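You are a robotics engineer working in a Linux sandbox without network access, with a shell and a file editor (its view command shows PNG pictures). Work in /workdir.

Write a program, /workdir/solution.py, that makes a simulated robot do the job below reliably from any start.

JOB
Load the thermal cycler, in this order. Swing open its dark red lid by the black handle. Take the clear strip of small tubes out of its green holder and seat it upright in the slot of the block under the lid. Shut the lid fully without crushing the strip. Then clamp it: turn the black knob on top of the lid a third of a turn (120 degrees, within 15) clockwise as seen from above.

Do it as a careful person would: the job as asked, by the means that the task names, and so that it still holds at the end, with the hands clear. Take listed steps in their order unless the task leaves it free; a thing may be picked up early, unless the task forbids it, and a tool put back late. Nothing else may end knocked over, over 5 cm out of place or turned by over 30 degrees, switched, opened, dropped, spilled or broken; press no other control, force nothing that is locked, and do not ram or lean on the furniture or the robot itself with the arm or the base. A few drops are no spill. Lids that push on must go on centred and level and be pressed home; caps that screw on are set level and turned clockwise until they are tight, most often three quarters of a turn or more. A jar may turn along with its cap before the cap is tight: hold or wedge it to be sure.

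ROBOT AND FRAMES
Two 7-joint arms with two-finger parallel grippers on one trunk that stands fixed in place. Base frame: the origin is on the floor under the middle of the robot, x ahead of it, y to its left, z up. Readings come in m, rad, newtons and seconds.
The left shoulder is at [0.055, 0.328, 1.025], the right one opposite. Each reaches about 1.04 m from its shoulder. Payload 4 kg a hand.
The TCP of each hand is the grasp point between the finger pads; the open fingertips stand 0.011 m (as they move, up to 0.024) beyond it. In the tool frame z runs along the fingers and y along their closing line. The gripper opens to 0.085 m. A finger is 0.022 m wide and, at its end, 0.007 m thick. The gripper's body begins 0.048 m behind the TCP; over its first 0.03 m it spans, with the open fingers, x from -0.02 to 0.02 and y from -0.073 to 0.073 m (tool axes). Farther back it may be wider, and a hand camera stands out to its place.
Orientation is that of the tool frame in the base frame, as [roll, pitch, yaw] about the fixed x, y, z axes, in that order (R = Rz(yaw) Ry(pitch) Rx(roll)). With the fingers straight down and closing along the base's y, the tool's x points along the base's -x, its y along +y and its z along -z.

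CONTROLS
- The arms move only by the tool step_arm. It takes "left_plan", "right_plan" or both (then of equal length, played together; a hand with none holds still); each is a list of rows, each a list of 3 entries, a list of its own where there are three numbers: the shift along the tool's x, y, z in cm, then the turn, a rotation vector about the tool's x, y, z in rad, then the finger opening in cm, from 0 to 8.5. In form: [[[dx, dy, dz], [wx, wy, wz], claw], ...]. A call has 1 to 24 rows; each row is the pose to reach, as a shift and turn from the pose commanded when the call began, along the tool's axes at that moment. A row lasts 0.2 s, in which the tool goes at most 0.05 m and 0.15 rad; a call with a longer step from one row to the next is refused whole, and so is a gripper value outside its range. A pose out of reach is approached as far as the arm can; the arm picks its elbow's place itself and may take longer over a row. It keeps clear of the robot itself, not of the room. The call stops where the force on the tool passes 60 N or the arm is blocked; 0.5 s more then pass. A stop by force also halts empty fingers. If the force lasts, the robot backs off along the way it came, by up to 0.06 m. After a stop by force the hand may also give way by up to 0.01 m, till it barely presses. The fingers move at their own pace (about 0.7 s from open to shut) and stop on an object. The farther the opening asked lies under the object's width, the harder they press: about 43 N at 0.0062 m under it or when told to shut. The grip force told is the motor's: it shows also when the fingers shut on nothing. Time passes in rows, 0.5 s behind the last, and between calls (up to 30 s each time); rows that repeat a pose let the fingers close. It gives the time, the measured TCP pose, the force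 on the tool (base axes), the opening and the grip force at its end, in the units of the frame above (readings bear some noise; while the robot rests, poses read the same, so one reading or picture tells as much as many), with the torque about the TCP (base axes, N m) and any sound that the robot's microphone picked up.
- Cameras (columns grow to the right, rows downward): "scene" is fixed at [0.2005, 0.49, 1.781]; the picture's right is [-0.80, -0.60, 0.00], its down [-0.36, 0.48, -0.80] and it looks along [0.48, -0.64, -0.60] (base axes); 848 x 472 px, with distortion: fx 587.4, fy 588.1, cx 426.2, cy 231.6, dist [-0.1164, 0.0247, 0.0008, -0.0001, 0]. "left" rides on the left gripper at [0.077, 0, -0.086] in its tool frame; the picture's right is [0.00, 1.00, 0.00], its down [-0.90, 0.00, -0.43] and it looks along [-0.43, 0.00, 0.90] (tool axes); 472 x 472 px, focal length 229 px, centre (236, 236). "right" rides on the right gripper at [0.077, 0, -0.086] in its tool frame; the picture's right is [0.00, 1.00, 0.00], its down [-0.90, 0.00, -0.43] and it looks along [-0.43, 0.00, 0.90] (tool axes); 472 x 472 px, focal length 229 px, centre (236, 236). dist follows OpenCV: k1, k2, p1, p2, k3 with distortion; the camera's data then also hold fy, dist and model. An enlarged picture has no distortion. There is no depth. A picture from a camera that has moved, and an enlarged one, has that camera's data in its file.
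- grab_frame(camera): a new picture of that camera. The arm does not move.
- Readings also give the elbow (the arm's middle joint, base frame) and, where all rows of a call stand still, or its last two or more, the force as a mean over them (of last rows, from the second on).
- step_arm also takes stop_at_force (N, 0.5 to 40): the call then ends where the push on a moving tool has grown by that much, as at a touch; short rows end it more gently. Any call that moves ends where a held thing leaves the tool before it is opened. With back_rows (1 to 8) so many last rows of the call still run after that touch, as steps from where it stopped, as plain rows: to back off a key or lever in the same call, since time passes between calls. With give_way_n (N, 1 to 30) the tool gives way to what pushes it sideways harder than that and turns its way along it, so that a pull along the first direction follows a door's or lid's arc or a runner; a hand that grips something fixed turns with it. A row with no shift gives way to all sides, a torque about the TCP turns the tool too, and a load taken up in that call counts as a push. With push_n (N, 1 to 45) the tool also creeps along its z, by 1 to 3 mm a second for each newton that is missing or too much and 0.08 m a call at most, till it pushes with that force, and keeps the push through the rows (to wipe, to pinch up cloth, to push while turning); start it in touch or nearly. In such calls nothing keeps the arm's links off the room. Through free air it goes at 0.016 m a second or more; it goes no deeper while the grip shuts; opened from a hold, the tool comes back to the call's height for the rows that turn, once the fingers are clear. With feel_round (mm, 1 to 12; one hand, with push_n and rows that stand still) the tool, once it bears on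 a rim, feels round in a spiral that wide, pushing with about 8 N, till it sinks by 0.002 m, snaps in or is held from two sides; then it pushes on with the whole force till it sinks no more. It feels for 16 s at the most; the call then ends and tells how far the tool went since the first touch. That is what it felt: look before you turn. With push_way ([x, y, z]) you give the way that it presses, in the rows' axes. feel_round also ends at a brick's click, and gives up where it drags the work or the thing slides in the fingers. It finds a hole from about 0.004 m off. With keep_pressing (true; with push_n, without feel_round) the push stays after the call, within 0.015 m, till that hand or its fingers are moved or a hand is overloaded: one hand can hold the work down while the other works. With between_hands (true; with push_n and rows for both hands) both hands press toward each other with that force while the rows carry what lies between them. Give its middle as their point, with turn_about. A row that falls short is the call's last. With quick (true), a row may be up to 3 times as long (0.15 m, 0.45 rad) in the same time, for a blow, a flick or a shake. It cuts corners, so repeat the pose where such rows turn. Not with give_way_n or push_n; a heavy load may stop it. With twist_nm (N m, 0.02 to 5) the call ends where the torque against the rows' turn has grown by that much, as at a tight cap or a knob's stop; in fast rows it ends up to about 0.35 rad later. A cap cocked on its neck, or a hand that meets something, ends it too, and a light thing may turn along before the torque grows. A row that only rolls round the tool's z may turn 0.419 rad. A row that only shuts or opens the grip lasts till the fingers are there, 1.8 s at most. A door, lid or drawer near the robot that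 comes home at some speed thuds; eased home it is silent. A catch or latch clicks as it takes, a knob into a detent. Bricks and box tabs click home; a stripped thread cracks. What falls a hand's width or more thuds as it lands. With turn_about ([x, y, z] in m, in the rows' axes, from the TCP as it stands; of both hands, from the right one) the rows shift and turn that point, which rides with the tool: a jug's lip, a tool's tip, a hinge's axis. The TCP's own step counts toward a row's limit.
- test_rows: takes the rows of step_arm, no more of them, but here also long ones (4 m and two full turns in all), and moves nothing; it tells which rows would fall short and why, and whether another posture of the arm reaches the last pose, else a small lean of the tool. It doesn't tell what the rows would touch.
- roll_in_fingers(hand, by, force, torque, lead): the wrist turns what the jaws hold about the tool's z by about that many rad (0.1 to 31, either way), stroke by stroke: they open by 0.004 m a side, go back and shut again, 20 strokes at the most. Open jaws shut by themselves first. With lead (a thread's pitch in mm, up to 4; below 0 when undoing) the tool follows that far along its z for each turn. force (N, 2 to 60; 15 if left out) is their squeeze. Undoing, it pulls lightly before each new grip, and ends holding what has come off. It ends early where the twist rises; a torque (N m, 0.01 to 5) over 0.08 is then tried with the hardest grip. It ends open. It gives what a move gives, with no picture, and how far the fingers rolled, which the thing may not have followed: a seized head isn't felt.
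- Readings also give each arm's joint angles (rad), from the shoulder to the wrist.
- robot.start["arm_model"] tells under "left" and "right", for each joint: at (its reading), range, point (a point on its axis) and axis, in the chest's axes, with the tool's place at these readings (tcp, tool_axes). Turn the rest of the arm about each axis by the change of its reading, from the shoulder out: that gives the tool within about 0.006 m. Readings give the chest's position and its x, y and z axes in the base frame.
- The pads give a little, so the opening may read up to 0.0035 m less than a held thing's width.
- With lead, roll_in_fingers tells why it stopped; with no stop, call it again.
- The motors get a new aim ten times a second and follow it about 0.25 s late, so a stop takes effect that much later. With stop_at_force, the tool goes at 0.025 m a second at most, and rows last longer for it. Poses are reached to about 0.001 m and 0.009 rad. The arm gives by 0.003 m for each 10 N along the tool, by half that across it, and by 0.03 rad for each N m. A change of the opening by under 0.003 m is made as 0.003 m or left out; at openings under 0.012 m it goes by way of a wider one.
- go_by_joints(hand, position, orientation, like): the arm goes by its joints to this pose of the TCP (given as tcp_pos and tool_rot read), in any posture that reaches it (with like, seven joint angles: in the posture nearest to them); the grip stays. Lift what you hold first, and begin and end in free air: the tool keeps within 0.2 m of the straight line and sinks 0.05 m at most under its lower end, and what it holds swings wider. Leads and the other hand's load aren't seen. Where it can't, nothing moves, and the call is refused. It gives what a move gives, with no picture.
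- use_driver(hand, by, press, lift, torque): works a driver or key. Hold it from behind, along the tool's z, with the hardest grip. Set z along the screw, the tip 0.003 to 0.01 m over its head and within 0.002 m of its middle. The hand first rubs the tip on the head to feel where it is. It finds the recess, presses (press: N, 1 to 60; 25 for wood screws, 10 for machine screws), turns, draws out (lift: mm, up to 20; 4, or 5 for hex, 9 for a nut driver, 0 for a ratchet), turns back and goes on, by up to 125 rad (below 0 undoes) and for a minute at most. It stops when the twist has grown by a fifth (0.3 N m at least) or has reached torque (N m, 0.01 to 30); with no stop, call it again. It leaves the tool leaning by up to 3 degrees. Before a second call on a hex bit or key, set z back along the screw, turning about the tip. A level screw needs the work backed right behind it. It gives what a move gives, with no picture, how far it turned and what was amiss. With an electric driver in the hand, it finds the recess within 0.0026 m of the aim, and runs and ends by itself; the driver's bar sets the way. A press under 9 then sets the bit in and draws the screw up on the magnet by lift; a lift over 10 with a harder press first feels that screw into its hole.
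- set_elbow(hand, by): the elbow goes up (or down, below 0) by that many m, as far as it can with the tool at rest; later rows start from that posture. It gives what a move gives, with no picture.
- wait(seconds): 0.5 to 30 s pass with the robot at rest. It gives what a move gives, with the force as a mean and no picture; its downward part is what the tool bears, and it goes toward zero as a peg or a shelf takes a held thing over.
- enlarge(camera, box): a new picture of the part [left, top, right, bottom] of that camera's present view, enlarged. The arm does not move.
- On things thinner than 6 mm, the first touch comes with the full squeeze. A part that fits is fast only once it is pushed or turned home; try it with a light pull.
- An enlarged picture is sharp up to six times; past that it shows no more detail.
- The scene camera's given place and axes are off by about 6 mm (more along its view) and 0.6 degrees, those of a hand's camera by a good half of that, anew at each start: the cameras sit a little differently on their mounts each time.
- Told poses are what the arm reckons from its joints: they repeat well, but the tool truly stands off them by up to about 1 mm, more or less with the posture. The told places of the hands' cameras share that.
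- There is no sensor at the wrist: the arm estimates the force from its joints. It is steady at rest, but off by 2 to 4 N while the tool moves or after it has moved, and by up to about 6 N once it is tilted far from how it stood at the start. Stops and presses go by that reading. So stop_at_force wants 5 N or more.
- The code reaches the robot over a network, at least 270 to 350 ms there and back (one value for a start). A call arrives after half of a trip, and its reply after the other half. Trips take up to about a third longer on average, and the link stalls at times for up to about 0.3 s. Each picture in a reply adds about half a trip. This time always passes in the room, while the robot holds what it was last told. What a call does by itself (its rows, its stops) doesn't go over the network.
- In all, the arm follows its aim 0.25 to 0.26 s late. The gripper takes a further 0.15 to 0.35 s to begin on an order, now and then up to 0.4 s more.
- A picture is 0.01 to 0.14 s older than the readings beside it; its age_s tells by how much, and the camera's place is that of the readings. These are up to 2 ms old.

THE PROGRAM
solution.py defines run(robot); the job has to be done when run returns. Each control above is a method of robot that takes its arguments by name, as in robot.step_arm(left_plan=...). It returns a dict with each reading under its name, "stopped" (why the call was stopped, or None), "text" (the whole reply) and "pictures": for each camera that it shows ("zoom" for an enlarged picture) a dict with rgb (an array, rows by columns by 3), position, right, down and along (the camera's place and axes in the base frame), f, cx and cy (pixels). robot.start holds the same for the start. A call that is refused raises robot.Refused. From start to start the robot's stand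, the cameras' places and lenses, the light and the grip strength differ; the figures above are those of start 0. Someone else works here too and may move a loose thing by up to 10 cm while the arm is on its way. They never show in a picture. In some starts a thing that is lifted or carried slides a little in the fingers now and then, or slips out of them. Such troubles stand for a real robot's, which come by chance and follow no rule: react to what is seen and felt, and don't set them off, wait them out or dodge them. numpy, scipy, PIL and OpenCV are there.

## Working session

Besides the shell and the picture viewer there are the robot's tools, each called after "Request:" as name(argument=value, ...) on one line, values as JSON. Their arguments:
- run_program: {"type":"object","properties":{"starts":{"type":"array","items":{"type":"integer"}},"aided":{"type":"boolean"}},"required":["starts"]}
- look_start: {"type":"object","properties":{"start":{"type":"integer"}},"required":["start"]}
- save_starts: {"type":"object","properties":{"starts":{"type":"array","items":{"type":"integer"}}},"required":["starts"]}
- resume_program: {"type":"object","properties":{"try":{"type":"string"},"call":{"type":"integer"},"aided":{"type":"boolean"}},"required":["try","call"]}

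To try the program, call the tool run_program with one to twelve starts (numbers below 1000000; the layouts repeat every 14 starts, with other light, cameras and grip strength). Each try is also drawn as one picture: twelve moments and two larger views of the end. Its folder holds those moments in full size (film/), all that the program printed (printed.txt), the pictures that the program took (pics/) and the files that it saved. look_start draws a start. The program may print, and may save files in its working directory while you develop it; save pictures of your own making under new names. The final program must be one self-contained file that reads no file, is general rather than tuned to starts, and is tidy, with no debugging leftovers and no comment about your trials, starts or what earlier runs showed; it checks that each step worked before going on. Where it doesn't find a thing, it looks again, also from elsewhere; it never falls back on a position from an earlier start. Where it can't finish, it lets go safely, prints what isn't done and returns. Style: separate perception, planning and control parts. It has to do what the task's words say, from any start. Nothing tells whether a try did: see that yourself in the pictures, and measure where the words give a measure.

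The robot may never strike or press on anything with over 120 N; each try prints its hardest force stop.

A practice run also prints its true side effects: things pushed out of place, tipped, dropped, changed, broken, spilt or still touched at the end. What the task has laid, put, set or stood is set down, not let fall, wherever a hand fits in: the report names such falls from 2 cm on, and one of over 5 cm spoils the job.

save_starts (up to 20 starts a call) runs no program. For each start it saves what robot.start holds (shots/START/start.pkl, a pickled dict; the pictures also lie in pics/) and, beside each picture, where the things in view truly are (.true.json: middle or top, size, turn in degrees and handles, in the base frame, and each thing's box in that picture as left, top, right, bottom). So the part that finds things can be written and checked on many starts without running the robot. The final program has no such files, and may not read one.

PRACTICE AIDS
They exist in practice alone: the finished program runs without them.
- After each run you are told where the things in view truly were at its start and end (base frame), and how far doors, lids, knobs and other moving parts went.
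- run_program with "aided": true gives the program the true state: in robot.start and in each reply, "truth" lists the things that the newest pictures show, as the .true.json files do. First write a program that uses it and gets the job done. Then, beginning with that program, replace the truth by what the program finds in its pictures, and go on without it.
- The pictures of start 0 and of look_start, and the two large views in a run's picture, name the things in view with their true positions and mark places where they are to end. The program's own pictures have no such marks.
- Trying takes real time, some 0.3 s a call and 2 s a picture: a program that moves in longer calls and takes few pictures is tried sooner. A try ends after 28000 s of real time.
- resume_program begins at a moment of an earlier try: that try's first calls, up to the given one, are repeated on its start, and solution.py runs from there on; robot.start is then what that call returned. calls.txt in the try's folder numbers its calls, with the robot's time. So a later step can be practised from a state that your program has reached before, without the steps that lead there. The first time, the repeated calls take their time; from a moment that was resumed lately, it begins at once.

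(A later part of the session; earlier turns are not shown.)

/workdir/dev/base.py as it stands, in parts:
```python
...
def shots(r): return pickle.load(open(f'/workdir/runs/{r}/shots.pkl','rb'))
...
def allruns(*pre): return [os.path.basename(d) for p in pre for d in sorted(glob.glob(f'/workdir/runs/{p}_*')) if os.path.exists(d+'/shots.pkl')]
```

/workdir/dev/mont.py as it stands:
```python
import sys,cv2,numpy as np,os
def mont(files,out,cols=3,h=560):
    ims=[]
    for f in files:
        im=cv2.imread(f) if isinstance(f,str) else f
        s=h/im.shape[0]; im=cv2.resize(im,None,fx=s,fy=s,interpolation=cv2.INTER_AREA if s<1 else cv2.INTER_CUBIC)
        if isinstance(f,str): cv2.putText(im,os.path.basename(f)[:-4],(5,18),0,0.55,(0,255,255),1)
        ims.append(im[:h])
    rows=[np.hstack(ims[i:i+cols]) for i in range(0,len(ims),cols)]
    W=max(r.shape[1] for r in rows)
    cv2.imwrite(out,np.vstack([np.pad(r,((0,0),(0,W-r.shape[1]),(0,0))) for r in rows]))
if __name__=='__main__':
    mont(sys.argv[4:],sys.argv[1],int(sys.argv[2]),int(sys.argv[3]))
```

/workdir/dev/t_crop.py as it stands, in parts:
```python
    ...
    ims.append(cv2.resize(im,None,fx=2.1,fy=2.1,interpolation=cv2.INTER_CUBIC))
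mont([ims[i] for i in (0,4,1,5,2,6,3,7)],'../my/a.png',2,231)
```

Request:
run_program(starts=[0,1,2,3,4,5,6,7,8,9], aided=true)

```text
start 0: the program ran to its end; ended at 87 s after 48 calls; force stops 0; side effects: none; picture: runs/009_start0/film.png
truly, at the start (base frame, m): cycler lid middle [0.849, 0.09, 1.078], turned to -0.0 degrees (shut 0.0, open 95.0); reaction tube strip middle [0.56, -0.15, 0.929], turned -90.0 degrees; cycler clamp knob middle [0.85, 0.09, 1.108], turned to 0.0 degrees (shut 0.0, open 120.0); cuvette middle [0.59, 0.332, 0.939], turned -90.0 degrees; cuvette middle [0.59, 0.368, 0.939], turned -90.0 degrees; cuvette middle [0.59, 0.296, 0.939], turned -90.0 degrees; cuvette middle [0.59, 0.404, 0.939], turned -90.0 degrees; cuvette rack middle [0.59, 0.35, 0.921], turned -90.0 degrees; strip holder middle [0.56, -0.15, 0.917], turned -90.0 degrees; cycler cycles dial middle [0.643, 0.17, 0.981], turned to 0.0 degrees (shut 0.0, open 120.0); gel tank volts dial middle [0.72, -0.475, 0.985], turned to 0.0 degrees (shut 0.0, open 120.0); gel tank lid middle [0.745, -0.35, 0.976], turned to -0.0 degrees (shut 0.0, open 105.0); gel tank run button middle [0.72, -0.54, 0.978], slid to -0.0 (shut 0.0, open 0.004)
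truly, at the end (base frame, m): cycler lid middle [0.971, 0.09, 1.168], turned to 77.1 degrees (shut 0.0, open 95.0); reaction tube strip middle [0.802, 0.004, 1.055], turned -89.0 degrees; cycler block top [0.84, 0.09, 1.043], turned -90.0 degrees; cycler power switch middle [0.653, -0.008, 0.983], turned to 7.0 degrees (shut -7.0, open 7.0); cycler stop button middle [0.652, 0.045, 0.98], slid to -0.0 (shut 0.0, open 0.004); cycler start button middle [0.652, 0.095, 0.98], slid to -0.0 (shut 0.0, open 0.004); thermal cycler middle [0.81, 0.09, 0.982], turned -90.0 degrees; cycler cycles dial middle [0.643, 0.17, 0.981], turned to 0.0 degrees (shut 0.0, open 120.0); glass beaker middle [0.85, -0.16, 0.965], turned -90.0 degrees; strip holder middle [0.56, -0.15, 0.917], turned -90.0 degrees; gel tank lid middle [0.745, -0.35, 0.976], turned to -0.0 degrees (shut 0.0, open 105.0); tip box lid middle [0.9, 0.3, 0.962], turned -82.0 degrees; gel bench top drawer middle [0.721, -0.15, 0.753], slid to 0.0 (shut 0.0, open 0.4); pipette tip box middle [0.9, 0.3, 0.936], turned -82.0 degrees; gel tray middle [0.59, -0.71, 0.925], turned -90.0 degrees
truly, parts that move: cycler lid turns from 0 (shut) to 95 (open) degrees: -0 at the start, -0 to 77.1 on the way, 77.1 at the end; cycler clamp knob turns from 0 (shut) to 120 (open) degrees: 0 at the start, 0 to 0 on the way, 0 at the end; cycler cycles dial turns from 0 (shut) to 120 (open) degrees: 0 at the start, 0 to 0 on the way, 0 at the end; gel tank volts dial turns from 0 (shut) to 120 (open) degrees: 0 at the start, 0 to 0 on the way, 0 at the end; gel tank lid turns from 0 (shut) to 105 (open) degrees: -0 at the start, -0 to -0 on the way, -0 at the end; gel tank run button slides from 0 (shut) to 4 (open) mm: -0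 at the start, -0 to -0 on the way, -0 at the end; cycler power switch turns from -7 (shut) to 7 (open) degrees: 7 at the start, 7 to 7 on the way, 7 at the end; cycler start button slides from 0 (shut) to 4 (open) mm: -0 at the start, -0 to -0 on the way, -0 at the end
Stopped: dev. Not done: seat the strip, shut the lid, turn the knob, clear the hand.

start 1: the program ran to its end; ended at 85 s after 49 calls; force stops 0; side effects: none; picture: runs/009_start1/film.png
truly, at the start (base frame, m): cycler lid middle [0.899, 0.09, 1.078], turned to -0.0 degrees (shut 0.0, open 95.0); reaction tube strip middle [0.61, -0.15, 0.929], turned -90.0 degrees; cycler clamp knob middle [0.9, 0.09, 1.108], turned to 0.0 degrees (shut 0.0, open 120.0); cuvette middle [0.64, 0.332, 0.939], turned -90.0 degrees; cuvette middle [0.64, 0.368, 0.939], turned -90.0 degrees; cuvette middle [0.64, 0.296, 0.939], turned -90.0 degrees; cuvette middle [0.64, 0.404, 0.939], turned -90.0 degrees; cuvette rack middle [0.64, 0.35, 0.921], turned -90.0 degrees; strip holder middle [0.61, -0.15, 0.917], turned -90.0 degrees; cycler cycles dial middle [0.693, 0.17, 0.981], turned to 0.0 degrees (shut 0.0, open 120.0); photometer power switch middle [0.696, 0.53, 0.97], turned to 7.0 degrees (shut -7.0, open 7.0); cycler start button middle [0.702, 0.095, 0.98], slid to -0.0 (shut 0.0, open 0.004); gel tank lid middle [0.795, -0.35, 0.976], turned to -0.0 degrees (shut 0.0, open 105.0)
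truly, at the end (base frame, m): cycler lid middle [1.02, 0.09, 1.168], turned to 76.4 degrees (shut 0.0, open 95.0); reaction tube strip middle [0.895, 0.055, 1.057], turned -90.0 degrees; cycler block top [0.89, 0.09, 1.043], turned -90.0 degrees; thermal cycler middle [0.86, 0.09, 0.982], turned -90.0 degrees; cycler stop button middle [0.702, 0.045, 0.98], slid to -0.0 (shut 0.0, open 0.004); cycler power switch middle [0.703, -0.008, 0.983], turned to 7.0 degrees (shut -7.0, open 7.0); cycler start button middle [0.702, 0.095, 0.98], slid to -0.0 (shut 0.0, open 0.004); cycler cycles dial middle [0.693, 0.17, 0.981], turned to 0.0 degrees (shut 0.0, open 120.0); glass beaker middle [0.9, -0.16, 0.965], turned -90.0 degrees; tip box lid middle [0.95, 0.3, 0.962], turned -82.0 degrees; pipette tip box middle [0.95, 0.3, 0.936], turned -82.0 degrees; strip holder middle [0.61, -0.15, 0.917], turned -90.0 degrees; cuvette middle [0.64, 0.296, 0.939], turned -90.0 degrees; thermal cycler cord middle [1.18, 0.093, 0.95]; cuvette rack middle [0.64, 0.35, 0.921], turned -90.0 degrees; gel bench top drawer middle [0.771, -0.15, 0.753], slid to 0.0 (shut 0.0, open 0.4)
truly, parts that move: cycler lid turns from 0 (shut) to 95 (open) degrees: -0 at the start, -0 to 76.4 on the way, 76.4 at the end; cycler clamp knob turns from 0 (shut) to 120 (open) degrees: 0 at the start, 0 to 0 on the way, 0 at the end; cycler cycles dial turns from 0 (shut) to 120 (open) degrees: 0 at the start, 0 to 0 on the way, 0 at the end; photometer power switch turns from -7 (shut) to 7 (open) degrees: 7 at the start, 7 to 7 on the way, 7 at the end; cycler start button slides from 0 (shut) to 4 (open) mm: -0 at the start, -0 to -0 on the way, -0 at the end; gel tank lid turns from 0 (shut) to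 105 (open) degrees: -0 at the start, -0 to -0 on the way, -0 at the end; cycler stop button slides from 0 (shut) to 4 (open) mm: -0 at the start, -0 to -0 on the way, -0 at the end; cycler power switch turns from -7 (shut) to 7 (open) degrees: 7 at the start, 7 to 7 on the way, 7 at the end
Stopped: dev. Not done: seat the strip, shut the lid, turn the knob, clear the hand.

start 2: the program ran to its end; ended at 91 s after 52 calls; force stops 0; side effects: none; picture: runs/009_start2/film.png
truly, at the start (base frame, m): cycler lid middle [0.899, 0.14, 1.078], turned to -0.0 degrees (shut 0.0, open 95.0); reaction tube strip middle [0.61, -0.1, 0.929], turned -90.0 degrees; cycler clamp knob middle [0.9, 0.14, 1.108], turned to 0.0 degrees (shut 0.0, open 120.0); cuvette middle [0.64, 0.346, 0.939], turned -90.0 degrees; cuvette middle [0.64, 0.382, 0.939], turned -90.0 degrees; cuvette middle [0.64, 0.418, 0.939], turned -90.0 degrees; cuvette rack middle [0.64, 0.4, 0.921], turned -90.0 degrees; cuvette middle [0.64, 0.454, 0.939], turned -90.0 degrees; cycler cycles dial middle [0.693, 0.22, 0.981], turned to 0.0 degrees (shut 0.0, open 120.0); strip holder middle [0.61, -0.1, 0.917], turned -90.0 degrees; gel tank volts dial middle [0.77, -0.425, 0.985], turned to 0.0 degrees (shut 0.0, open 120.0); photometer power switch middle [0.696, 0.58, 0.97], turned to 7.0 degrees (shut -7.0, open 7.0); gel tank lid middle [0.795, -0.3, 0.976], turned to -0.0 degrees (shut 0.0, open 105.0)
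truly, at the end (base frame, m): cycler lid middle [1.02, 0.14, 1.168], turned to 76.6 degrees (shut 0.0, open 95.0); reaction tube strip middle [0.694, -0.106, 0.913], turned -90.0 degrees; cycler block top [0.89, 0.14, 1.043], turned -90.0 degrees; strip holder middle [0.61, -0.1, 0.917], turned -90.0 degrees; cycler power switch middle [0.703, 0.042, 0.983], turned to 7.0 degrees (shut -7.0, open 7.0); cycler stop button middle [0.702, 0.095, 0.98], slid to -0.0 (shut 0.0, open 0.004); gel tank lid middle [0.795, -0.3, 0.976], turned to -0.0 degrees (shut 0.0, open 105.0); cycler start button middle [0.702, 0.145, 0.98], slid to -0.0 (shut 0.0, open 0.004); glass beaker middle [0.9, -0.11, 0.965], turned -90.0 degrees; gel tank volts dial middle [0.77, -0.425, 0.985], turned to 0.0 degrees (shut 0.0, open 120.0); gel bench top drawer middle [0.771, -0.1, 0.753], slid to 0.0 (shut 0.0, open 0.4); cycler cycles dial middle [0.693, 0.22, 0.981], turned to 0.0 degrees (shut 0.0, open 120.0); electrophoresis tank middle [0.8, -0.4, 0.941], turned -90.0 degrees; thermal cycler middle [0.86, 0.14, 0.982], turned -90.0 degrees; gel tank run button middle [0.77, -0.49, 0.978], slid to -0.0 (shut 0.0, open 0.004); gel tray middle [0.64, -0.66, 0.925], turned -90.0 degrees
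truly, parts that move: cycler lid turns from 0 (shut) to 95 (open) degrees: -0 at the start, -0 to 76.6 on the way, 76.6 at the end; cycler clamp knob turns from 0 (shut) to 120 (open) degrees: 0 at the start, 0 to 0 on the way, 0 at the end; cycler cycles dial turns from 0 (shut) to 120 (open) degrees: 0 at the start, 0 to 0 on the way, 0 at the end; gel tank volts dial turns from 0 (shut) to 120 (open) degrees: 0 at the start, 0 to 0 on the way, 0 at the end; photometer power switch turns from -7 (shut) to 7 (open) degrees: 7 at the start, 7 to 7 on the way, 7 at the end; gel tank lid turns from 0 (shut) to 105 (open) degrees: -0 at the start, -0 to -0 on the way, -0 at the end; cycler power switch turns from -7 (shut) to 7 (open) degrees: 7 at the start, 7 to 7 on the way, 7 at the end; cycler start button slides from 0 (shut) to 4 (open) mm: -0 at the start, -0 to -0 on the way, -0 at the end
Stopped: dev. Not done: seat the strip, shut the lid, turn the knob, clear the hand.

start 3: the program ran to its end; ended at 88 s after 46 calls; force stops 0; side effects: strip was dropped, not set down; picture: runs/009_start3/film.png
truly, at the start (base frame, m): cycler lid middle [0.849, 0.09, 1.078], turned to -0.0 degrees (shut 0.0, open 95.0); reaction tube strip middle [0.56, -0.15, 0.929], turned -90.0 degrees; cycler clamp knob middle [0.85, 0.09, 1.108], turned to 0.0 degrees (shut 0.0, open 120.0); cuvette middle [0.59, 0.332, 0.939], turned -90.0 degrees; cuvette middle [0.59, 0.368, 0.939], turned -90.0 degrees; cuvette middle [0.59, 0.296, 0.939], turned -90.0 degrees; cuvette middle [0.59, 0.404, 0.939], turned -90.0 degrees; cuvette rack middle [0.59, 0.35, 0.921], turned -90.0 degrees; strip holder middle [0.56, -0.15, 0.917], turned -90.0 degrees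; cycler cycles dial middle [0.643, 0.17, 0.981], turned to 0.0 degrees (shut 0.0, open 120.0); cycler start button middle [0.652, 0.095, 0.98], slid to -0.0 (shut 0.0, open 0.004); gel tank volts dial middle [0.72, -0.475, 0.985], turned to 0.0 degrees (shut 0.0, open 120.0); gel tank lid middle [0.745, -0.35, 0.976], turned to -0.0 degrees (shut 0.0, open 105.0); cycler stop button middle [0.652, 0.045, 0.98], slid to -0.0 (shut 0.0, open 0.004); gel tank run button middle [0.72, -0.54, 0.978], slid to -0.0 (shut 0.0, open 0.004)
truly, at the end (base frame, m): cycler lid middle [0.971, 0.09, 1.168], turned to 77.0 degrees (shut 0.0, open 95.0); reaction tube strip middle [0.709, -0.157, 0.913], turned -103.0 degrees; cycler block top [0.84, 0.09, 1.043], turned -90.0 degrees; cycler clamp knob middle [1.0, 0.09, 1.173], turned to 0.0 degrees (shut 0.0, open 120.0); strip holder middle [0.56, -0.15, 0.917], turned -90.0 degrees; cycler power switch middle [0.653, -0.008, 0.983], turned to 7.0 degrees (shut -7.0, open 7.0); cycler stop button middle [0.652, 0.045, 0.98], slid to -0.0 (shut 0.0, open 0.004); gel tank lid middle [0.745, -0.35, 0.976], turned to -0.0 degrees (shut 0.0, open 105.0); glass beaker middle [0.85, -0.16, 0.965], turned -90.0 degrees; cycler start button middle [0.652, 0.095, 0.98], slid to -0.0 (shut 0.0, open 0.004); gel tank volts dial middle [0.72, -0.475, 0.985], turned to 0.0 degrees (shut 0.0, open 120.0); gel bench top drawer middle [0.721, -0.15, 0.753], slid to 0.0 (shut 0.0, open 0.4); cycler cycles dial middle [0.643, 0.17, 0.981], turned to 0.0 degrees (shut 0.0, open 120.0); thermal cycler middle [0.81, 0.09, 0.982], turned -90.0 degrees; electrophoresis tank middle [0.75, -0.45, 0.941], turned -90.0 degrees; gel tank run button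 middle [0.72, -0.54, 0.978], slid to -0.0 (shut 0.0, open 0.004)
truly, parts that move: cycler lid turns from 0 (shut) to 95 (open) degrees: -0 at the start, -0 to 77 on the way, 77 at the end; cycler clamp knob turns from 0 (shut) to 120 (open) degrees: 0 at the start, 0 to 0 on the way, 0 at the end; cycler cycles dial turns from 0 (shut) to 120 (open) degrees: 0 at the start, 0 to 0 on the way, 0 at the end; cycler start button slides from 0 (shut) to 4 (open) mm: -0 at the start, -0 to -0 on the way, -0 at the end; gel tank volts dial turns from 0 (shut) to 120 (open) degrees: 0 at the start, 0 to 0 on the way, 0 at the end; gel tank lid turns from 0 (shut) to 105 (open) degrees: -0 at the start, -0 to -0 on the way, -0 at the end; cycler stop button slides from 0 (shut) to 4 (open) mm: -0 at the start, -0 to -0 on the way, -0 at the end; gel tank run button slides from 0 (shut) to 4 (open) mm: -0 at the start, -0 to -0 on the way, -0 at the end
Stopped: dev. Not done: seat the strip, shut the lid, turn the knob, clear the hand.

start 4: the program ran to its end; ended at 78 s after 45 calls; force stops 0; side effects: strip was dropped, not set down; picture: runs/009_start4/film.png
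truly, at the start (base frame, m): cycler lid middle [0.899, 0.09, 1.078], turned to -0.0 degrees (shut 0.0, open 95.0); reaction tube strip middle [0.61, -0.15, 0.929], turned -90.0 degrees; cycler clamp knob middle [0.9, 0.09, 1.108], turned to 0.0 degrees (shut 0.0, open 120.0); cuvette middle [0.64, 0.332, 0.939], turned -90.0 degrees; cuvette middle [0.64, 0.368, 0.939], turned -90.0 degrees; cuvette middle [0.64, 0.296, 0.939], turned -90.0 degrees; cuvette middle [0.64, 0.404, 0.939], turned -90.0 degrees; cuvette rack middle [0.64, 0.35, 0.921], turned -90.0 degrees; strip holder middle [0.61, -0.15, 0.917], turned -90.0 degrees; cycler cycles dial middle [0.693, 0.17, 0.981], turned to 0.0 degrees (shut 0.0, open 120.0); photometer power switch middle [0.696, 0.53, 0.97], turned to 7.0 degrees (shut -7.0, open 7.0); cycler start button middle [0.702, 0.095, 0.98], slid to -0.0 (shut 0.0, open 0.004); gel tank volts dial middle [0.77, -0.475, 0.985], turned to 0.0 degrees (shut 0.0, open 120.0); gel tank lid middle [0.795, -0.35, 0.976], turned to -0.0 degrees (shut 0.0, open 105.0)
truly, at the end (base frame, m): cycler lid middle [1.021, 0.09, 1.168], turned to 77.0 degrees (shut 0.0, open 95.0); reaction tube strip middle [0.791, -0.153, 0.913], turned -73.0 degrees; cycler block top [0.89, 0.09, 1.043], turned -90.0 degrees; strip holder middle [0.61, -0.15, 0.917], turned -90.0 degrees; cycler power switch middle [0.703, -0.008, 0.983], turned to 7.0 degrees (shut -7.0, open 7.0); gel tank lid middle [0.795, -0.35, 0.976], turned to -0.0 degrees (shut 0.0, open 105.0); cycler stop button middle [0.702, 0.045, 0.98], slid to -0.0 (shut 0.0, open 0.004); glass beaker middle [0.9, -0.16, 0.965], turned -90.0 degrees; cycler start button middle [0.702, 0.095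, 0.98], slid to -0.0 (shut 0.0, open 0.004); gel bench top drawer middle [0.771, -0.15, 0.753], slid to 0.0 (shut 0.0, open 0.4); gel tank volts dial middle [0.77, -0.475, 0.985], turned to 0.0 degrees (shut 0.0, open 120.0); thermal cycler middle [0.86, 0.09, 0.982], turned -90.0 degrees; cycler cycles dial middle [0.693, 0.17, 0.981], turned to 0.0 degrees (shut 0.0, open 120.0); electrophoresis tank middle [0.8, -0.45, 0.941], turned -90.0 degrees; gel tank run button middle [0.77, -0.54, 0.978], slid to -0.0 (shut 0.0, open 0.004); gel tank power switch middle [0.775, -0.585, 0.979], turned to 7.0 degrees (shut -7.0, open 7.0)
truly, parts that move: cycler lid turns from 0 (shut) to 95 (open) degrees: -0 at the start, -0 to 77 on the way, 77 at the end; cycler clamp knob turns from 0 (shut) to 120 (open) degrees: 0 at the start, 0 to 0 on the way, 0 at the end; cycler cycles dial turns from 0 (shut) to 120 (open) degrees: 0 at the start, 0 to 0 on the way, 0 at the end; photometer power switch turns from -7 (shut) to 7 (open) degrees: 7 at the start, 7 to 7 on the way, 7 at the end; cycler start button slides from 0 (shut) to 4 (open) mm: -0 at the start, -0 to -0 on the way, -0 at the end; gel tank volts dial turns from 0 (shut) to 120 (open) degrees: 0 at the start, 0 to 0 on the way, 0 at the end; gel tank lid turns from 0 (shut) to 105 (open) degrees: -0 at the start, -0 to -0 on the way, -0 at the end; cycler stop button slides from 0 (shut) to 4 (open) mm: -0 at the start, -0 to -0 on the way, -0 at the end
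Stopped: dev. Not done: seat the strip, shut the lid, turn the knob, clear the hand.

start 5: the program ran to its end; ended at 82 s after 46 calls; force stops 0; side effects: none; picture: runs/009_start5/film.png
truly, at the start (base frame, m): cycler lid middle [0.899, 0.14, 1.078], turned to -0.0 degrees (shut 0.0, open 95.0); reaction tube strip middle [0.61, -0.1, 0.929], turned -90.0 degrees; cycler clamp knob middle [0.9, 0.14, 1.108], turned to 0.0 degrees (shut 0.0, open 120.0); cuvette middle [0.64, 0.346, 0.939], turned -90.0 degrees; cuvette middle [0.64, 0.382, 0.939], turned -90.0 degrees; cuvette middle [0.64, 0.418, 0.939], turned -90.0 degrees; cuvette rack middle [0.64, 0.4, 0.921], turned -90.0 degrees; cuvette middle [0.64, 0.454, 0.939], turned -90.0 degrees; cycler cycles dial middle [0.693, 0.22, 0.981], turned to 0.0 degrees (shut 0.0, open 120.0); strip holder middle [0.61, -0.1, 0.917], turned -90.0 degrees; cycler start button middle [0.702, 0.145, 0.98], slid to -0.0 (shut 0.0, open 0.004); gel tank volts dial middle [0.77, -0.425, 0.985], turned to 0.0 degrees (shut 0.0, open 120.0); cycler stop button middle [0.702, 0.095, 0.98], slid to -0.0 (shut 0.0, open 0.004); photometer power switch middle [0.696, 0.58, 0.97], turned to 7.0 degrees (shut -7.0, open 7.0); gel tank lid middle [0.795, -0.3, 0.976], turned to -0.0 degrees (shut 0.0, open 105.0)
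truly, at the end (base frame, m): cycler lid middle [1.022, 0.14, 1.168], turned to 77.5 degrees (shut 0.0, open 95.0); reaction tube strip middle [0.653, -0.1, 0.916], turned -89.0 degrees; cycler block top [0.89, 0.14, 1.043], turned -90.0 degrees; cycler clamp knob middle [1.051, 0.14, 1.173], turned to 0.0 degrees (shut 0.0, open 120.0); strip holder middle [0.61, -0.1, 0.917], turned -90.0 degrees; cycler power switch middle [0.703, 0.042, 0.983], turned to 7.0 degrees (shut -7.0, open 7.0); cycler stop button middle [0.702, 0.095, 0.98], slid to -0.0 (shut 0.0, open 0.004); cycler start button middle [0.702, 0.145, 0.98], slid to -0.0 (shut 0.0, open 0.004); gel tank lid middle [0.795, -0.3, 0.976], turned to -0.0 degrees (shut 0.0, open 105.0); glass beaker middle [0.9, -0.11, 0.965], turned -90.0 degrees; cycler cycles dial middle [0.693, 0.22, 0.981], turned to 0.0 degrees (shut 0.0, open 120.0); gel tank volts dial middle [0.77, -0.425, 0.985], turned to 0.0 degrees (shut 0.0, open 120.0); gel bench top drawer middle [0.771, -0.1, 0.753], slid to 0.0 (shut 0.0, open 0.4); gel tray middle [0.64, -0.66, 0.925], turned -90.0 degrees; electrophoresis tank middle [0.8, -0.4, 0.941], turned -90.0 degrees; thermal cycler middle [0.86, 0.14, 0.982], turned -90.0 degrees
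truly, parts that move: cycler lid turns from 0 (shut) to 95 (open) degrees: -0 at the start, -0 to 77.5 on the way, 77.5 at the end; cycler clamp knob turns from 0 (shut) to 120 (open) degrees: 0 at the start, 0 to 0 on the way, 0 at the end; cycler cycles dial turns from 0 (shut) to 120 (open) degrees: 0 at the start, 0 to 0 on the way, 0 at the end; cycler start button slides from 0 (shut) to 4 (open) mm: -0 at the start, -0 to -0 on the way, -0 at the end; gel tank volts dial turns from 0 (shut) to 120 (open) degrees: 0 at the start, 0 to 0 on the way, 0 at the end; cycler stop button slides from 0 (shut) to 4 (open) mm: -0 at the start, -0 to -0 on the way, -0 at the end; photometer power switch turns from -7 (shut) to 7 (open) degrees: 7 at the start, 7 to 7 on the way, 7 at the end; gel tank lid turns from 0 (shut) to 105 (open) degrees: -0 at the start, -0 to -0 on the way, -0 at the end
Stopped: dev. Not done: seat the strip, shut the lid, turn the knob, clear the hand.

start 6: the program ran to its end; ended at 83 s after 47 calls; force stops 0; side effects: none; picture: runs/009_start6/film.png
truly, at the start (base frame, m): cycler lid middle [0.849, 0.09, 1.078], turned to -0.0 degrees (shut 0.0, open 95.0); reaction tube strip middle [0.56, -0.15, 0.929], turned -90.0 degrees; cycler clamp knob middle [0.85, 0.09, 1.108], turned to 0.0 degrees (shut 0.0, open 120.0); cuvette middle [0.59, 0.332, 0.939], turned -90.0 degrees; cuvette middle [0.59, 0.368, 0.939], turned -90.0 degrees; cuvette middle [0.59, 0.296, 0.939], turned -90.0 degrees; cuvette middle [0.59, 0.404, 0.939], turned -90.0 degrees; cuvette rack middle [0.59, 0.35, 0.921], turned -90.0 degrees; strip holder middle [0.56, -0.15, 0.917], turned -90.0 degrees; cycler cycles dial middle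 [0.643, 0.17, 0.981], turned to 0.0 degrees (shut 0.0, open 120.0); photometer power switch middle [0.646, 0.53, 0.97], turned to 7.0 degrees (shut -7.0, open 7.0); gel tank volts dial middle [0.72, -0.475, 0.985], turned to 0.0 degrees (shut 0.0, open 120.0); gel tank lid middle [0.745, -0.35, 0.976], turned to -0.0 degrees (shut 0.0, open 105.0); gel tank run button middle [0.72, -0.54, 0.978], slid to -0.0 (shut 0.0, open 0.004)
truly, at the end (base frame, m): cycler lid middle [0.971, 0.09, 1.168], turned to 77.0 degrees (shut 0.0, open 95.0); reaction tube strip middle [0.624, -0.142, 0.913], turned -67.0 degrees; cycler block top [0.84, 0.09, 1.043], turned -90.0 degrees; strip holder middle [0.56, -0.15, 0.917], turned -90.0 degrees; cycler power switch middle [0.653, -0.008, 0.983], turned to 7.0 degrees (shut -7.0, open 7.0); cycler stop button middle [0.652, 0.045, 0.98], slid to -0.0 (shut 0.0, open 0.004); cycler start button middle [0.652, 0.095, 0.98], slid to -0.0 (shut 0.0, open 0.004); gel tank lid middle [0.745, -0.35, 0.976], turned to -0.0 degrees (shut 0.0, open 105.0); glass beaker middle [0.85, -0.16, 0.965], turned -90.0 degrees; cycler cycles dial middle [0.643, 0.17, 0.981], turned to 0.0 degrees (shut 0.0, open 120.0); gel bench top drawer middle [0.721, -0.15, 0.753], slid to 0.0 (shut 0.0, open 0.4); gel tank volts dial middle [0.72, -0.475, 0.985], turned to 0.0 degrees (shut 0.0, open 120.0); gel tray middle [0.59, -0.71, 0.925], turned -90.0 degrees; thermal cycler middle [0.81, 0.09, 0.982], turned -90.0 degrees; electrophoresis tank middle [0.75, -0.45, 0.941], turned -90.0 degrees; gel tank run button middle [0.72, -0.54, 0.978], slid to -0.0 (shut 0.0, open 0.004)
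truly, parts that move: cycler lid turns from 0 (shut) to 95 (open) degrees: -0 at the start, -0 to 77 on the way, 77 at the end; cycler clamp knob turns from 0 (shut) to 120 (open) degrees: 0 at the start, 0 to 0 on the way, 0 at the end; cycler cycles dial turns from 0 (shut) to 120 (open) degrees: 0 at the start, 0 to 0 on the way, 0 at the end; photometer power switch turns from -7 (shut) to 7 (open) degrees: 7 at the start, 7 to 7 on the way, 7 at the end; gel tank volts dial turns from 0 (shut) to 120 (open) degrees: 0 at the start, 0 to 0 on the way, 0 at the end; gel tank lid turns from 0 (shut) to 105 (open) degrees: -0 at the start, -0 to -0 on the way, -0 at the end; gel tank run button slides from 0 (shut) to 4 (open) mm: -0 at the start, -0 to -0 on the way, -0 at the end; cycler start button slides from 0 (shut) to 4 (open) mm: -0 at the start, -0 to -0 on the way, -0 at the end
Stopped: dev. Not done: seat the strip, shut the lid, turn the knob, clear the hand.

start 7: the program ran to its end; ended at 85 s after 47 calls; force stops 0; side effects: none; picture: runs/009_start7/film.png
truly, at the start (base frame, m): cycler lid middle [0.899, 0.09, 1.078], turned to -0.0 degrees (shut 0.0, open 95.0); reaction tube strip middle [0.61, -0.15, 0.929], turned -90.0 degrees; cycler clamp knob middle [0.9, 0.09, 1.108], turned to 0.0 degrees (shut 0.0, open 120.0); cuvette middle [0.64, 0.332, 0.939], turned -90.0 degrees; cuvette middle [0.64, 0.368, 0.939], turned -90.0 degrees; cuvette middle [0.64, 0.296, 0.939], turned -90.0 degrees; cuvette middle [0.64, 0.404, 0.939], turned -90.0 degrees; cuvette rack middle [0.64, 0.35, 0.921], turned -90.0 degrees; strip holder middle [0.61, -0.15, 0.917], turned -90.0 degrees; cycler cycles dial middle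 [0.693, 0.17, 0.981], turned to 0.0 degrees (shut 0.0, open 120.0); photometer power switch middle [0.696, 0.53, 0.97], turned to 7.0 degrees (shut -7.0, open 7.0); cycler start button middle [0.702, 0.095, 0.98], slid to -0.0 (shut 0.0, open 0.004); gel tank volts dial middle [0.77, -0.475, 0.985], turned to 0.0 degrees (shut 0.0, open 120.0); gel tank lid middle [0.795, -0.35, 0.976], turned to -0.0 degrees (shut 0.0, open 105.0)
truly, at the end (base frame, m): cycler lid middle [1.019, 0.09, 1.168], turned to 76.2 degrees (shut 0.0, open 95.0); reaction tube strip middle [0.765, -0.128, 0.913], turned -53.0 degrees; cycler block top [0.89, 0.09, 1.043], turned -90.0 degrees; strip holder middle [0.61, -0.15, 0.917], turned -90.0 degrees; cycler power switch middle [0.703, -0.008, 0.983], turned to 7.0 degrees (shut -7.0, open 7.0); cycler stop button middle [0.702, 0.045, 0.98], slid to -0.0 (shut 0.0, open 0.004); cycler start button middle [0.702, 0.095, 0.98], slid to -0.0 (shut 0.0, open 0.004); gel tank lid middle [0.795, -0.35, 0.976], turned to -0.0 degrees (shut 0.0, open 105.0); glass beaker middle [0.9, -0.16, 0.965], turned -90.0 degrees; gel bench top drawer middle [0.771, -0.15, 0.753], slid to 0.0 (shut 0.0, open 0.4); cycler cycles dial middle [0.693, 0.17, 0.981], turned to 0.0 degrees (shut 0.0, open 120.0); thermal cycler middle [0.86, 0.09, 0.982], turned -90.0 degrees; gel tank volts dial middle [0.77, -0.475, 0.985], turned to 0.0 degrees (shut 0.0, open 120.0); electrophoresis tank middle [0.8, -0.45, 0.941], turned -90.0 degrees; gel tank run button middle [0.77, -0.54, 0.978], slid to -0.0 (shut 0.0, open 0.004)
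truly, parts that move: cycler lid turns from 0 (shut) to 95 (open) degrees: -0 at the start, -0 to 76.2 on the way, 76.2 at the end; cycler clamp knob turns from 0 (shut) to 120 (open) degrees: 0 at the start, 0 to 0 on the way, 0 at the end; cycler cycles dial turns from 0 (shut) to 120 (open) degrees: 0 at the start, 0 to 0 on the way, 0 at the end; photometer power switch turns from -7 (shut) to 7 (open) degrees: 7 at the start, 7 to 7 on the way, 7 at the end; cycler start button slides from 0 (shut) to 4 (open) mm: -0 at the start, -0 to -0 on the way, -0 at the end; gel tank volts dial turns from 0 (shut) to 120 (open) degrees: 0 at the start, 0 to 0 on the way, 0 at the end; gel tank lid turns from 0 (shut) to 105 (open) degrees: -0 at the start, -0 to -0 on the way, -0 at the end; cycler stop button slides from 0 (shut) to 4 (open) mm: -0 at the start, -0 to -0 on the way, -0 at the end
Stopped: dev. Not done: seat the strip, shut the lid, turn the knob, clear the hand.

start 8: the program ran to its end; ended at 79 s after 45 calls; force stops 0; side effects: none; picture: runs/009_start8/film.png
truly, at the start (base frame, m): cycler lid middle [0.899, 0.14, 1.078], turned to -0.0 degrees (shut 0.0, open 95.0); reaction tube strip middle [0.61, -0.1, 0.929], turned -90.0 degrees; cycler clamp knob middle [0.9, 0.14, 1.108], turned to 0.0 degrees (shut 0.0, open 120.0); cuvette middle [0.64, 0.346, 0.939], turned -90.0 degrees; cuvette middle [0.64, 0.382, 0.939], turned -90.0 degrees; cuvette middle [0.64, 0.418, 0.939], turned -90.0 degrees; cuvette rack middle [0.64, 0.4, 0.921], turned -90.0 degrees; cuvette middle [0.64, 0.454, 0.939], turned -90.0 degrees; cycler cycles dial middle [0.693, 0.22, 0.981], turned to 0.0 degrees (shut 0.0, open 120.0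); strip holder middle [0.61, -0.1, 0.917], turned -90.0 degrees; cycler start button middle [0.702, 0.145, 0.98], slid to -0.0 (shut 0.0, open 0.004); gel tank volts dial middle [0.77, -0.425, 0.985], turned to 0.0 degrees (shut 0.0, open 120.0); cycler stop button middle [0.702, 0.095, 0.98], slid to -0.0 (shut 0.0, open 0.004); photometer power switch middle [0.696, 0.58, 0.97], turned to 7.0 degrees (shut -7.0, open 7.0); gel tank lid middle [0.795, -0.3, 0.976], turned to -0.0 degrees (shut 0.0, open 105.0)
truly, at the end (base frame, m): cycler lid middle [1.021, 0.14, 1.168], turned to 77.3 degrees (shut 0.0, open 95.0); reaction tube strip middle [0.621, -0.1, 0.928], turned -90.0 degrees; cycler block top [0.89, 0.14, 1.043], turned -90.0 degrees; strip holder middle [0.61, -0.1, 0.917], turned -90.0 degrees; cycler power switch middle [0.703, 0.042, 0.983], turned to 7.0 degrees (shut -7.0, open 7.0); cycler stop button middle [0.702, 0.095, 0.98], slid to -0.0 (shut 0.0, open 0.004); cycler start button middle [0.702, 0.145, 0.98], slid to -0.0 (shut 0.0, open 0.004); gel tank lid middle [0.795, -0.3, 0.976], turned to -0.0 degrees (shut 0.0, open 105.0); cycler cycles dial middle [0.693, 0.22, 0.981], turned to 0.0 degrees (shut 0.0, open 120.0); glass beaker middle [0.9, -0.11, 0.965], turned -90.0 degrees; gel tank volts dial middle [0.77, -0.425, 0.985], turned to 0.0 degrees (shut 0.0, open 120.0); gel bench top drawer middle [0.771, -0.1, 0.753], slid to 0.0 (shut 0.0, open 0.4); gel tray middle [0.64, -0.66, 0.925], turned -90.0 degrees
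truly, parts that move: cycler lid turns from 0 (shut) to 95 (open) degrees: -0 at the start, -0 to 77.3 on the way, 77.3 at the end; cycler clamp knob turns from 0 (shut) to 120 (open) degrees: 0 at the start, 0 to 0 on the way, 0 at the end; cycler cycles dial turns from 0 (shut) to 120 (open) degrees: 0 at the start, 0 to 0 on the way, 0 at the end; cycler start button slides from 0 (shut) to 4 (open) mm: -0 at the start, -0 to -0 on the way, -0 at the end; gel tank volts dial turns from 0 (shut) to 120 (open) degrees: 0 at the start, 0 to 0 on the way, 0 at the end; cycler stop button slides from 0 (shut) to 4 (open) mm: -0 at the start, -0 to -0 on the way, -0 at the end; photometer power switch turns from -7 (shut) to 7 (open) degrees: 7 at the start, 7 to 7 on the way, 7 at the end; gel tank lid turns from 0 (shut) to 105 (open) degrees: -0 at the start, -0 to -0 on the way, -0 at the end
Stopped: dev. Not done: seat the strip, shut the lid, turn the knob, clear the hand.

start 9: the program ran to its end; ended at 84 s after 45 calls; force stops 0; side effects: none; picture: runs/009_start9/film.png
truly, at the start (base frame, m): cycler lid middle [0.849, 0.09, 1.078], turned to -0.0 degrees (shut 0.0, open 95.0); reaction tube strip middle [0.56, -0.15, 0.929], turned -90.0 degrees; cycler clamp knob middle [0.85, 0.09, 1.108], turned to 0.0 degrees (shut 0.0, open 120.0); cuvette middle [0.59, 0.332, 0.939], turned -90.0 degrees; cuvette middle [0.59, 0.368, 0.939], turned -90.0 degrees; cuvette middle [0.59, 0.296, 0.939], turned -90.0 degrees; cuvette middle [0.59, 0.404, 0.939], turned -90.0 degrees; cuvette rack middle [0.59, 0.35, 0.921], turned -90.0 degrees; strip holder middle [0.56, -0.15, 0.917], turned -90.0 degrees; cycler cycles dial middle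 [0.643, 0.17, 0.981], turned to 0.0 degrees (shut 0.0, open 120.0); cycler start button middle [0.652, 0.095, 0.98], slid to -0.0 (shut 0.0, open 0.004); gel tank volts dial middle [0.72, -0.475, 0.985], turned to 0.0 degrees (shut 0.0, open 120.0); gel tank lid middle [0.745, -0.35, 0.976], turned to -0.0 degrees (shut 0.0, open 105.0); photometer read button middle [0.635, 0.62, 0.961], slid to -0.0 (shut 0.0, open 0.004); cycler stop button middle [0.652, 0.045, 0.98], slid to -0.0 (shut 0.0, open 0.004); gel tank run button middle [0.72, -0.54, 0.978], slid to -0.0 (shut 0.0, open 0.004)
truly, at the end (base frame, m): cycler lid middle [0.971, 0.09, 1.168], turned to 77.2 degrees (shut 0.0, open 95.0); reaction tube strip middle [0.569, -0.15, 0.928], turned -92.0 degrees; cycler block top [0.84, 0.09, 1.043], turned -90.0 degrees; strip holder middle [0.56, -0.15, 0.917], turned -90.0 degrees; cycler power switch middle [0.653, -0.008, 0.983], turned to 7.0 degrees (shut -7.0, open 7.0); cycler stop button middle [0.652, 0.045, 0.98], slid to -0.0 (shut 0.0, open 0.004); cycler start button middle [0.652, 0.095, 0.98], slid to -0.0 (shut 0.0, open 0.004); gel tank lid middle [0.745, -0.35, 0.976], turned to -0.0 degrees (shut 0.0, open 105.0); cycler cycles dial middle [0.643, 0.17, 0.981], turned to 0.0 degrees (shut 0.0, open 120.0); gel tank volts dial middle [0.72, -0.475, 0.985], turned to 0.0 degrees (shut 0.0, open 120.0); glass beaker middle [0.85, -0.16, 0.965], turned -90.0 degrees; gel bench top drawer middle [0.721, -0.15, 0.753], slid to 0.0 (shut 0.0, open 0.4); gel tray middle [0.59, -0.71, 0.925], turned -90.0 degrees
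truly, parts that move: cycler lid turns from 0 (shut) to 95 (open) degrees: -0 at the start, -0 to 77.2 on the way, 77.2 at the end; cycler clamp knob turns from 0 (shut) to 120 (open) degrees: 0 at the start, 0 to 0 on the way, 0 at the end; cycler cycles dial turns from 0 (shut) to 120 (open) degrees: 0 at the start, 0 to 0 on the way, 0 at the end; cycler start button slides from 0 (shut) to 4 (open) mm: -0 at the start, -0 to -0 on the way, -0 at the end; gel tank volts dial turns from 0 (shut) to 120 (open) degrees: 0 at the start, 0 to 0 on the way, 0 at the end; gel tank lid turns from 0 (shut) to 105 (open) degrees: -0 at the start, -0 to -0 on the way, -0 at the end; photometer read button slides from 0 (shut) to 4 (open) mm: -0 at the start, -0 to -0 on the way, -0 at the end; cycler stop button slides from 0 (shut) to 4 (open) mm: -0 at the start, -0 to -0 on the way, -0 at the end
Stopped: dev. Not done: seat the strip, shut the lid, turn the knob, clear the hand.
```

```bash
cd /workdir/dev; for s in 0 1 2 3 4 5 6 7 8 9; do echo $s $(grep -h -E "DROP|LOST" ../runs/009_start$s/log.txt | sed "s/'name': 'reaction tube strip', //; s/'size[^]]*], //"); done; cat > t.py <<'EOF'
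from base import *
ims=[]
for r in allruns('009'):
    S=shots(r)
    for s in (S[-3],S[-2]):
        im=s['pic']['rgb'][:,:,::-1].copy(); cv2.putText(im,r[4:],(5,18),0,0.6,(0,255,255),1); ims.append(im)
mont(ims,'../my/a.png',5,330)
EOF
python t.py
```

```text
0 ##### DROP in call 2 row 5 of 8 LOST at [ 827.2 62.8 1104.7] TRUTH {'centre': [0.802, 0.004, 1.055], 'yaw': -89.0, 'tilt': 0, 'foot_top_z': [1.04, 1.07]}
1 ##### DROP in call 2 row 7 of 8 LOST at [ 888.6 89.6 1106.5] TRUTH {'centre': [0.895, 0.055, 1.057], 'yaw': -90.0, 'tilt': 90, 'foot_top_z': [1.054, 1.061]}
2 ##### DROP in call 1 row 1 of 8 LOST at [ 682.3 -93.3 1026. ] TRUTH {'centre': [0.694, -0.106, 0.913], 'yaw': -90.0, 'tilt': 90, 'foot_top_z': [0.91, 0.917]}
3 ##### DROP in call 1 row 4 of 8 LOST at [ 699.8 -134.8 1077.9] TRUTH {'centre': [0.709, -0.157, 0.913], 'yaw': -103.0, 'tilt': 90, 'foot_top_z': [0.91, 0.917]}
4 ##### DROP in call 1 row 7 of 8 LOST at [ 797.9 -130.4 1108.4] TRUTH {'centre': [0.791, -0.153, 0.913], 'yaw': -73.0, 'tilt': 90, 'foot_top_z': [0.91, 0.917]}
5 ##### DROP in call 1 row 0 of 8 LOST at [632.8 -97.7 990.9] TRUTH {'centre': [0.653, -0.1, 0.916], 'yaw': -89.0, 'tilt': 97, 'foot_top_z': [0.91, 0.921]}
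6 ##### DROP in call 1 row 7 of 8 LOST at [ 670.7 -139.7 1055.5] TRUTH {'centre': [0.624, -0.142, 0.913], 'yaw': -67.0, 'tilt': 90, 'foot_top_z': [0.91, 0.917]}
7 ##### DROP in call 1 row 4 of 8 LOST at [ 752.7 -135.8 1077.6] TRUTH {'centre': [0.765, -0.128, 0.913], 'yaw': -53.0, 'tilt': 90, 'foot_top_z': [0.91, 0.917]}
8 ##### DROP in call 0 row 1 of 3 LOST at [ 610.2 -100.4 977.3] TRUTH {'centre': [0.621, -0.1, 0.928], 'yaw': -90.0, 'tilt': 90, 'foot_top_z': [0.925, 0.932]}
9 ##### DROP in call 0 row 2 of 3 LOST at [ 560.3 -149.8 975.5] TRUTH {'centre': [0.569, -0.15, 0.928], 'yaw': -92.0, 'tilt': 90, 'foot_top_z': [0.925, 0.932]}
```

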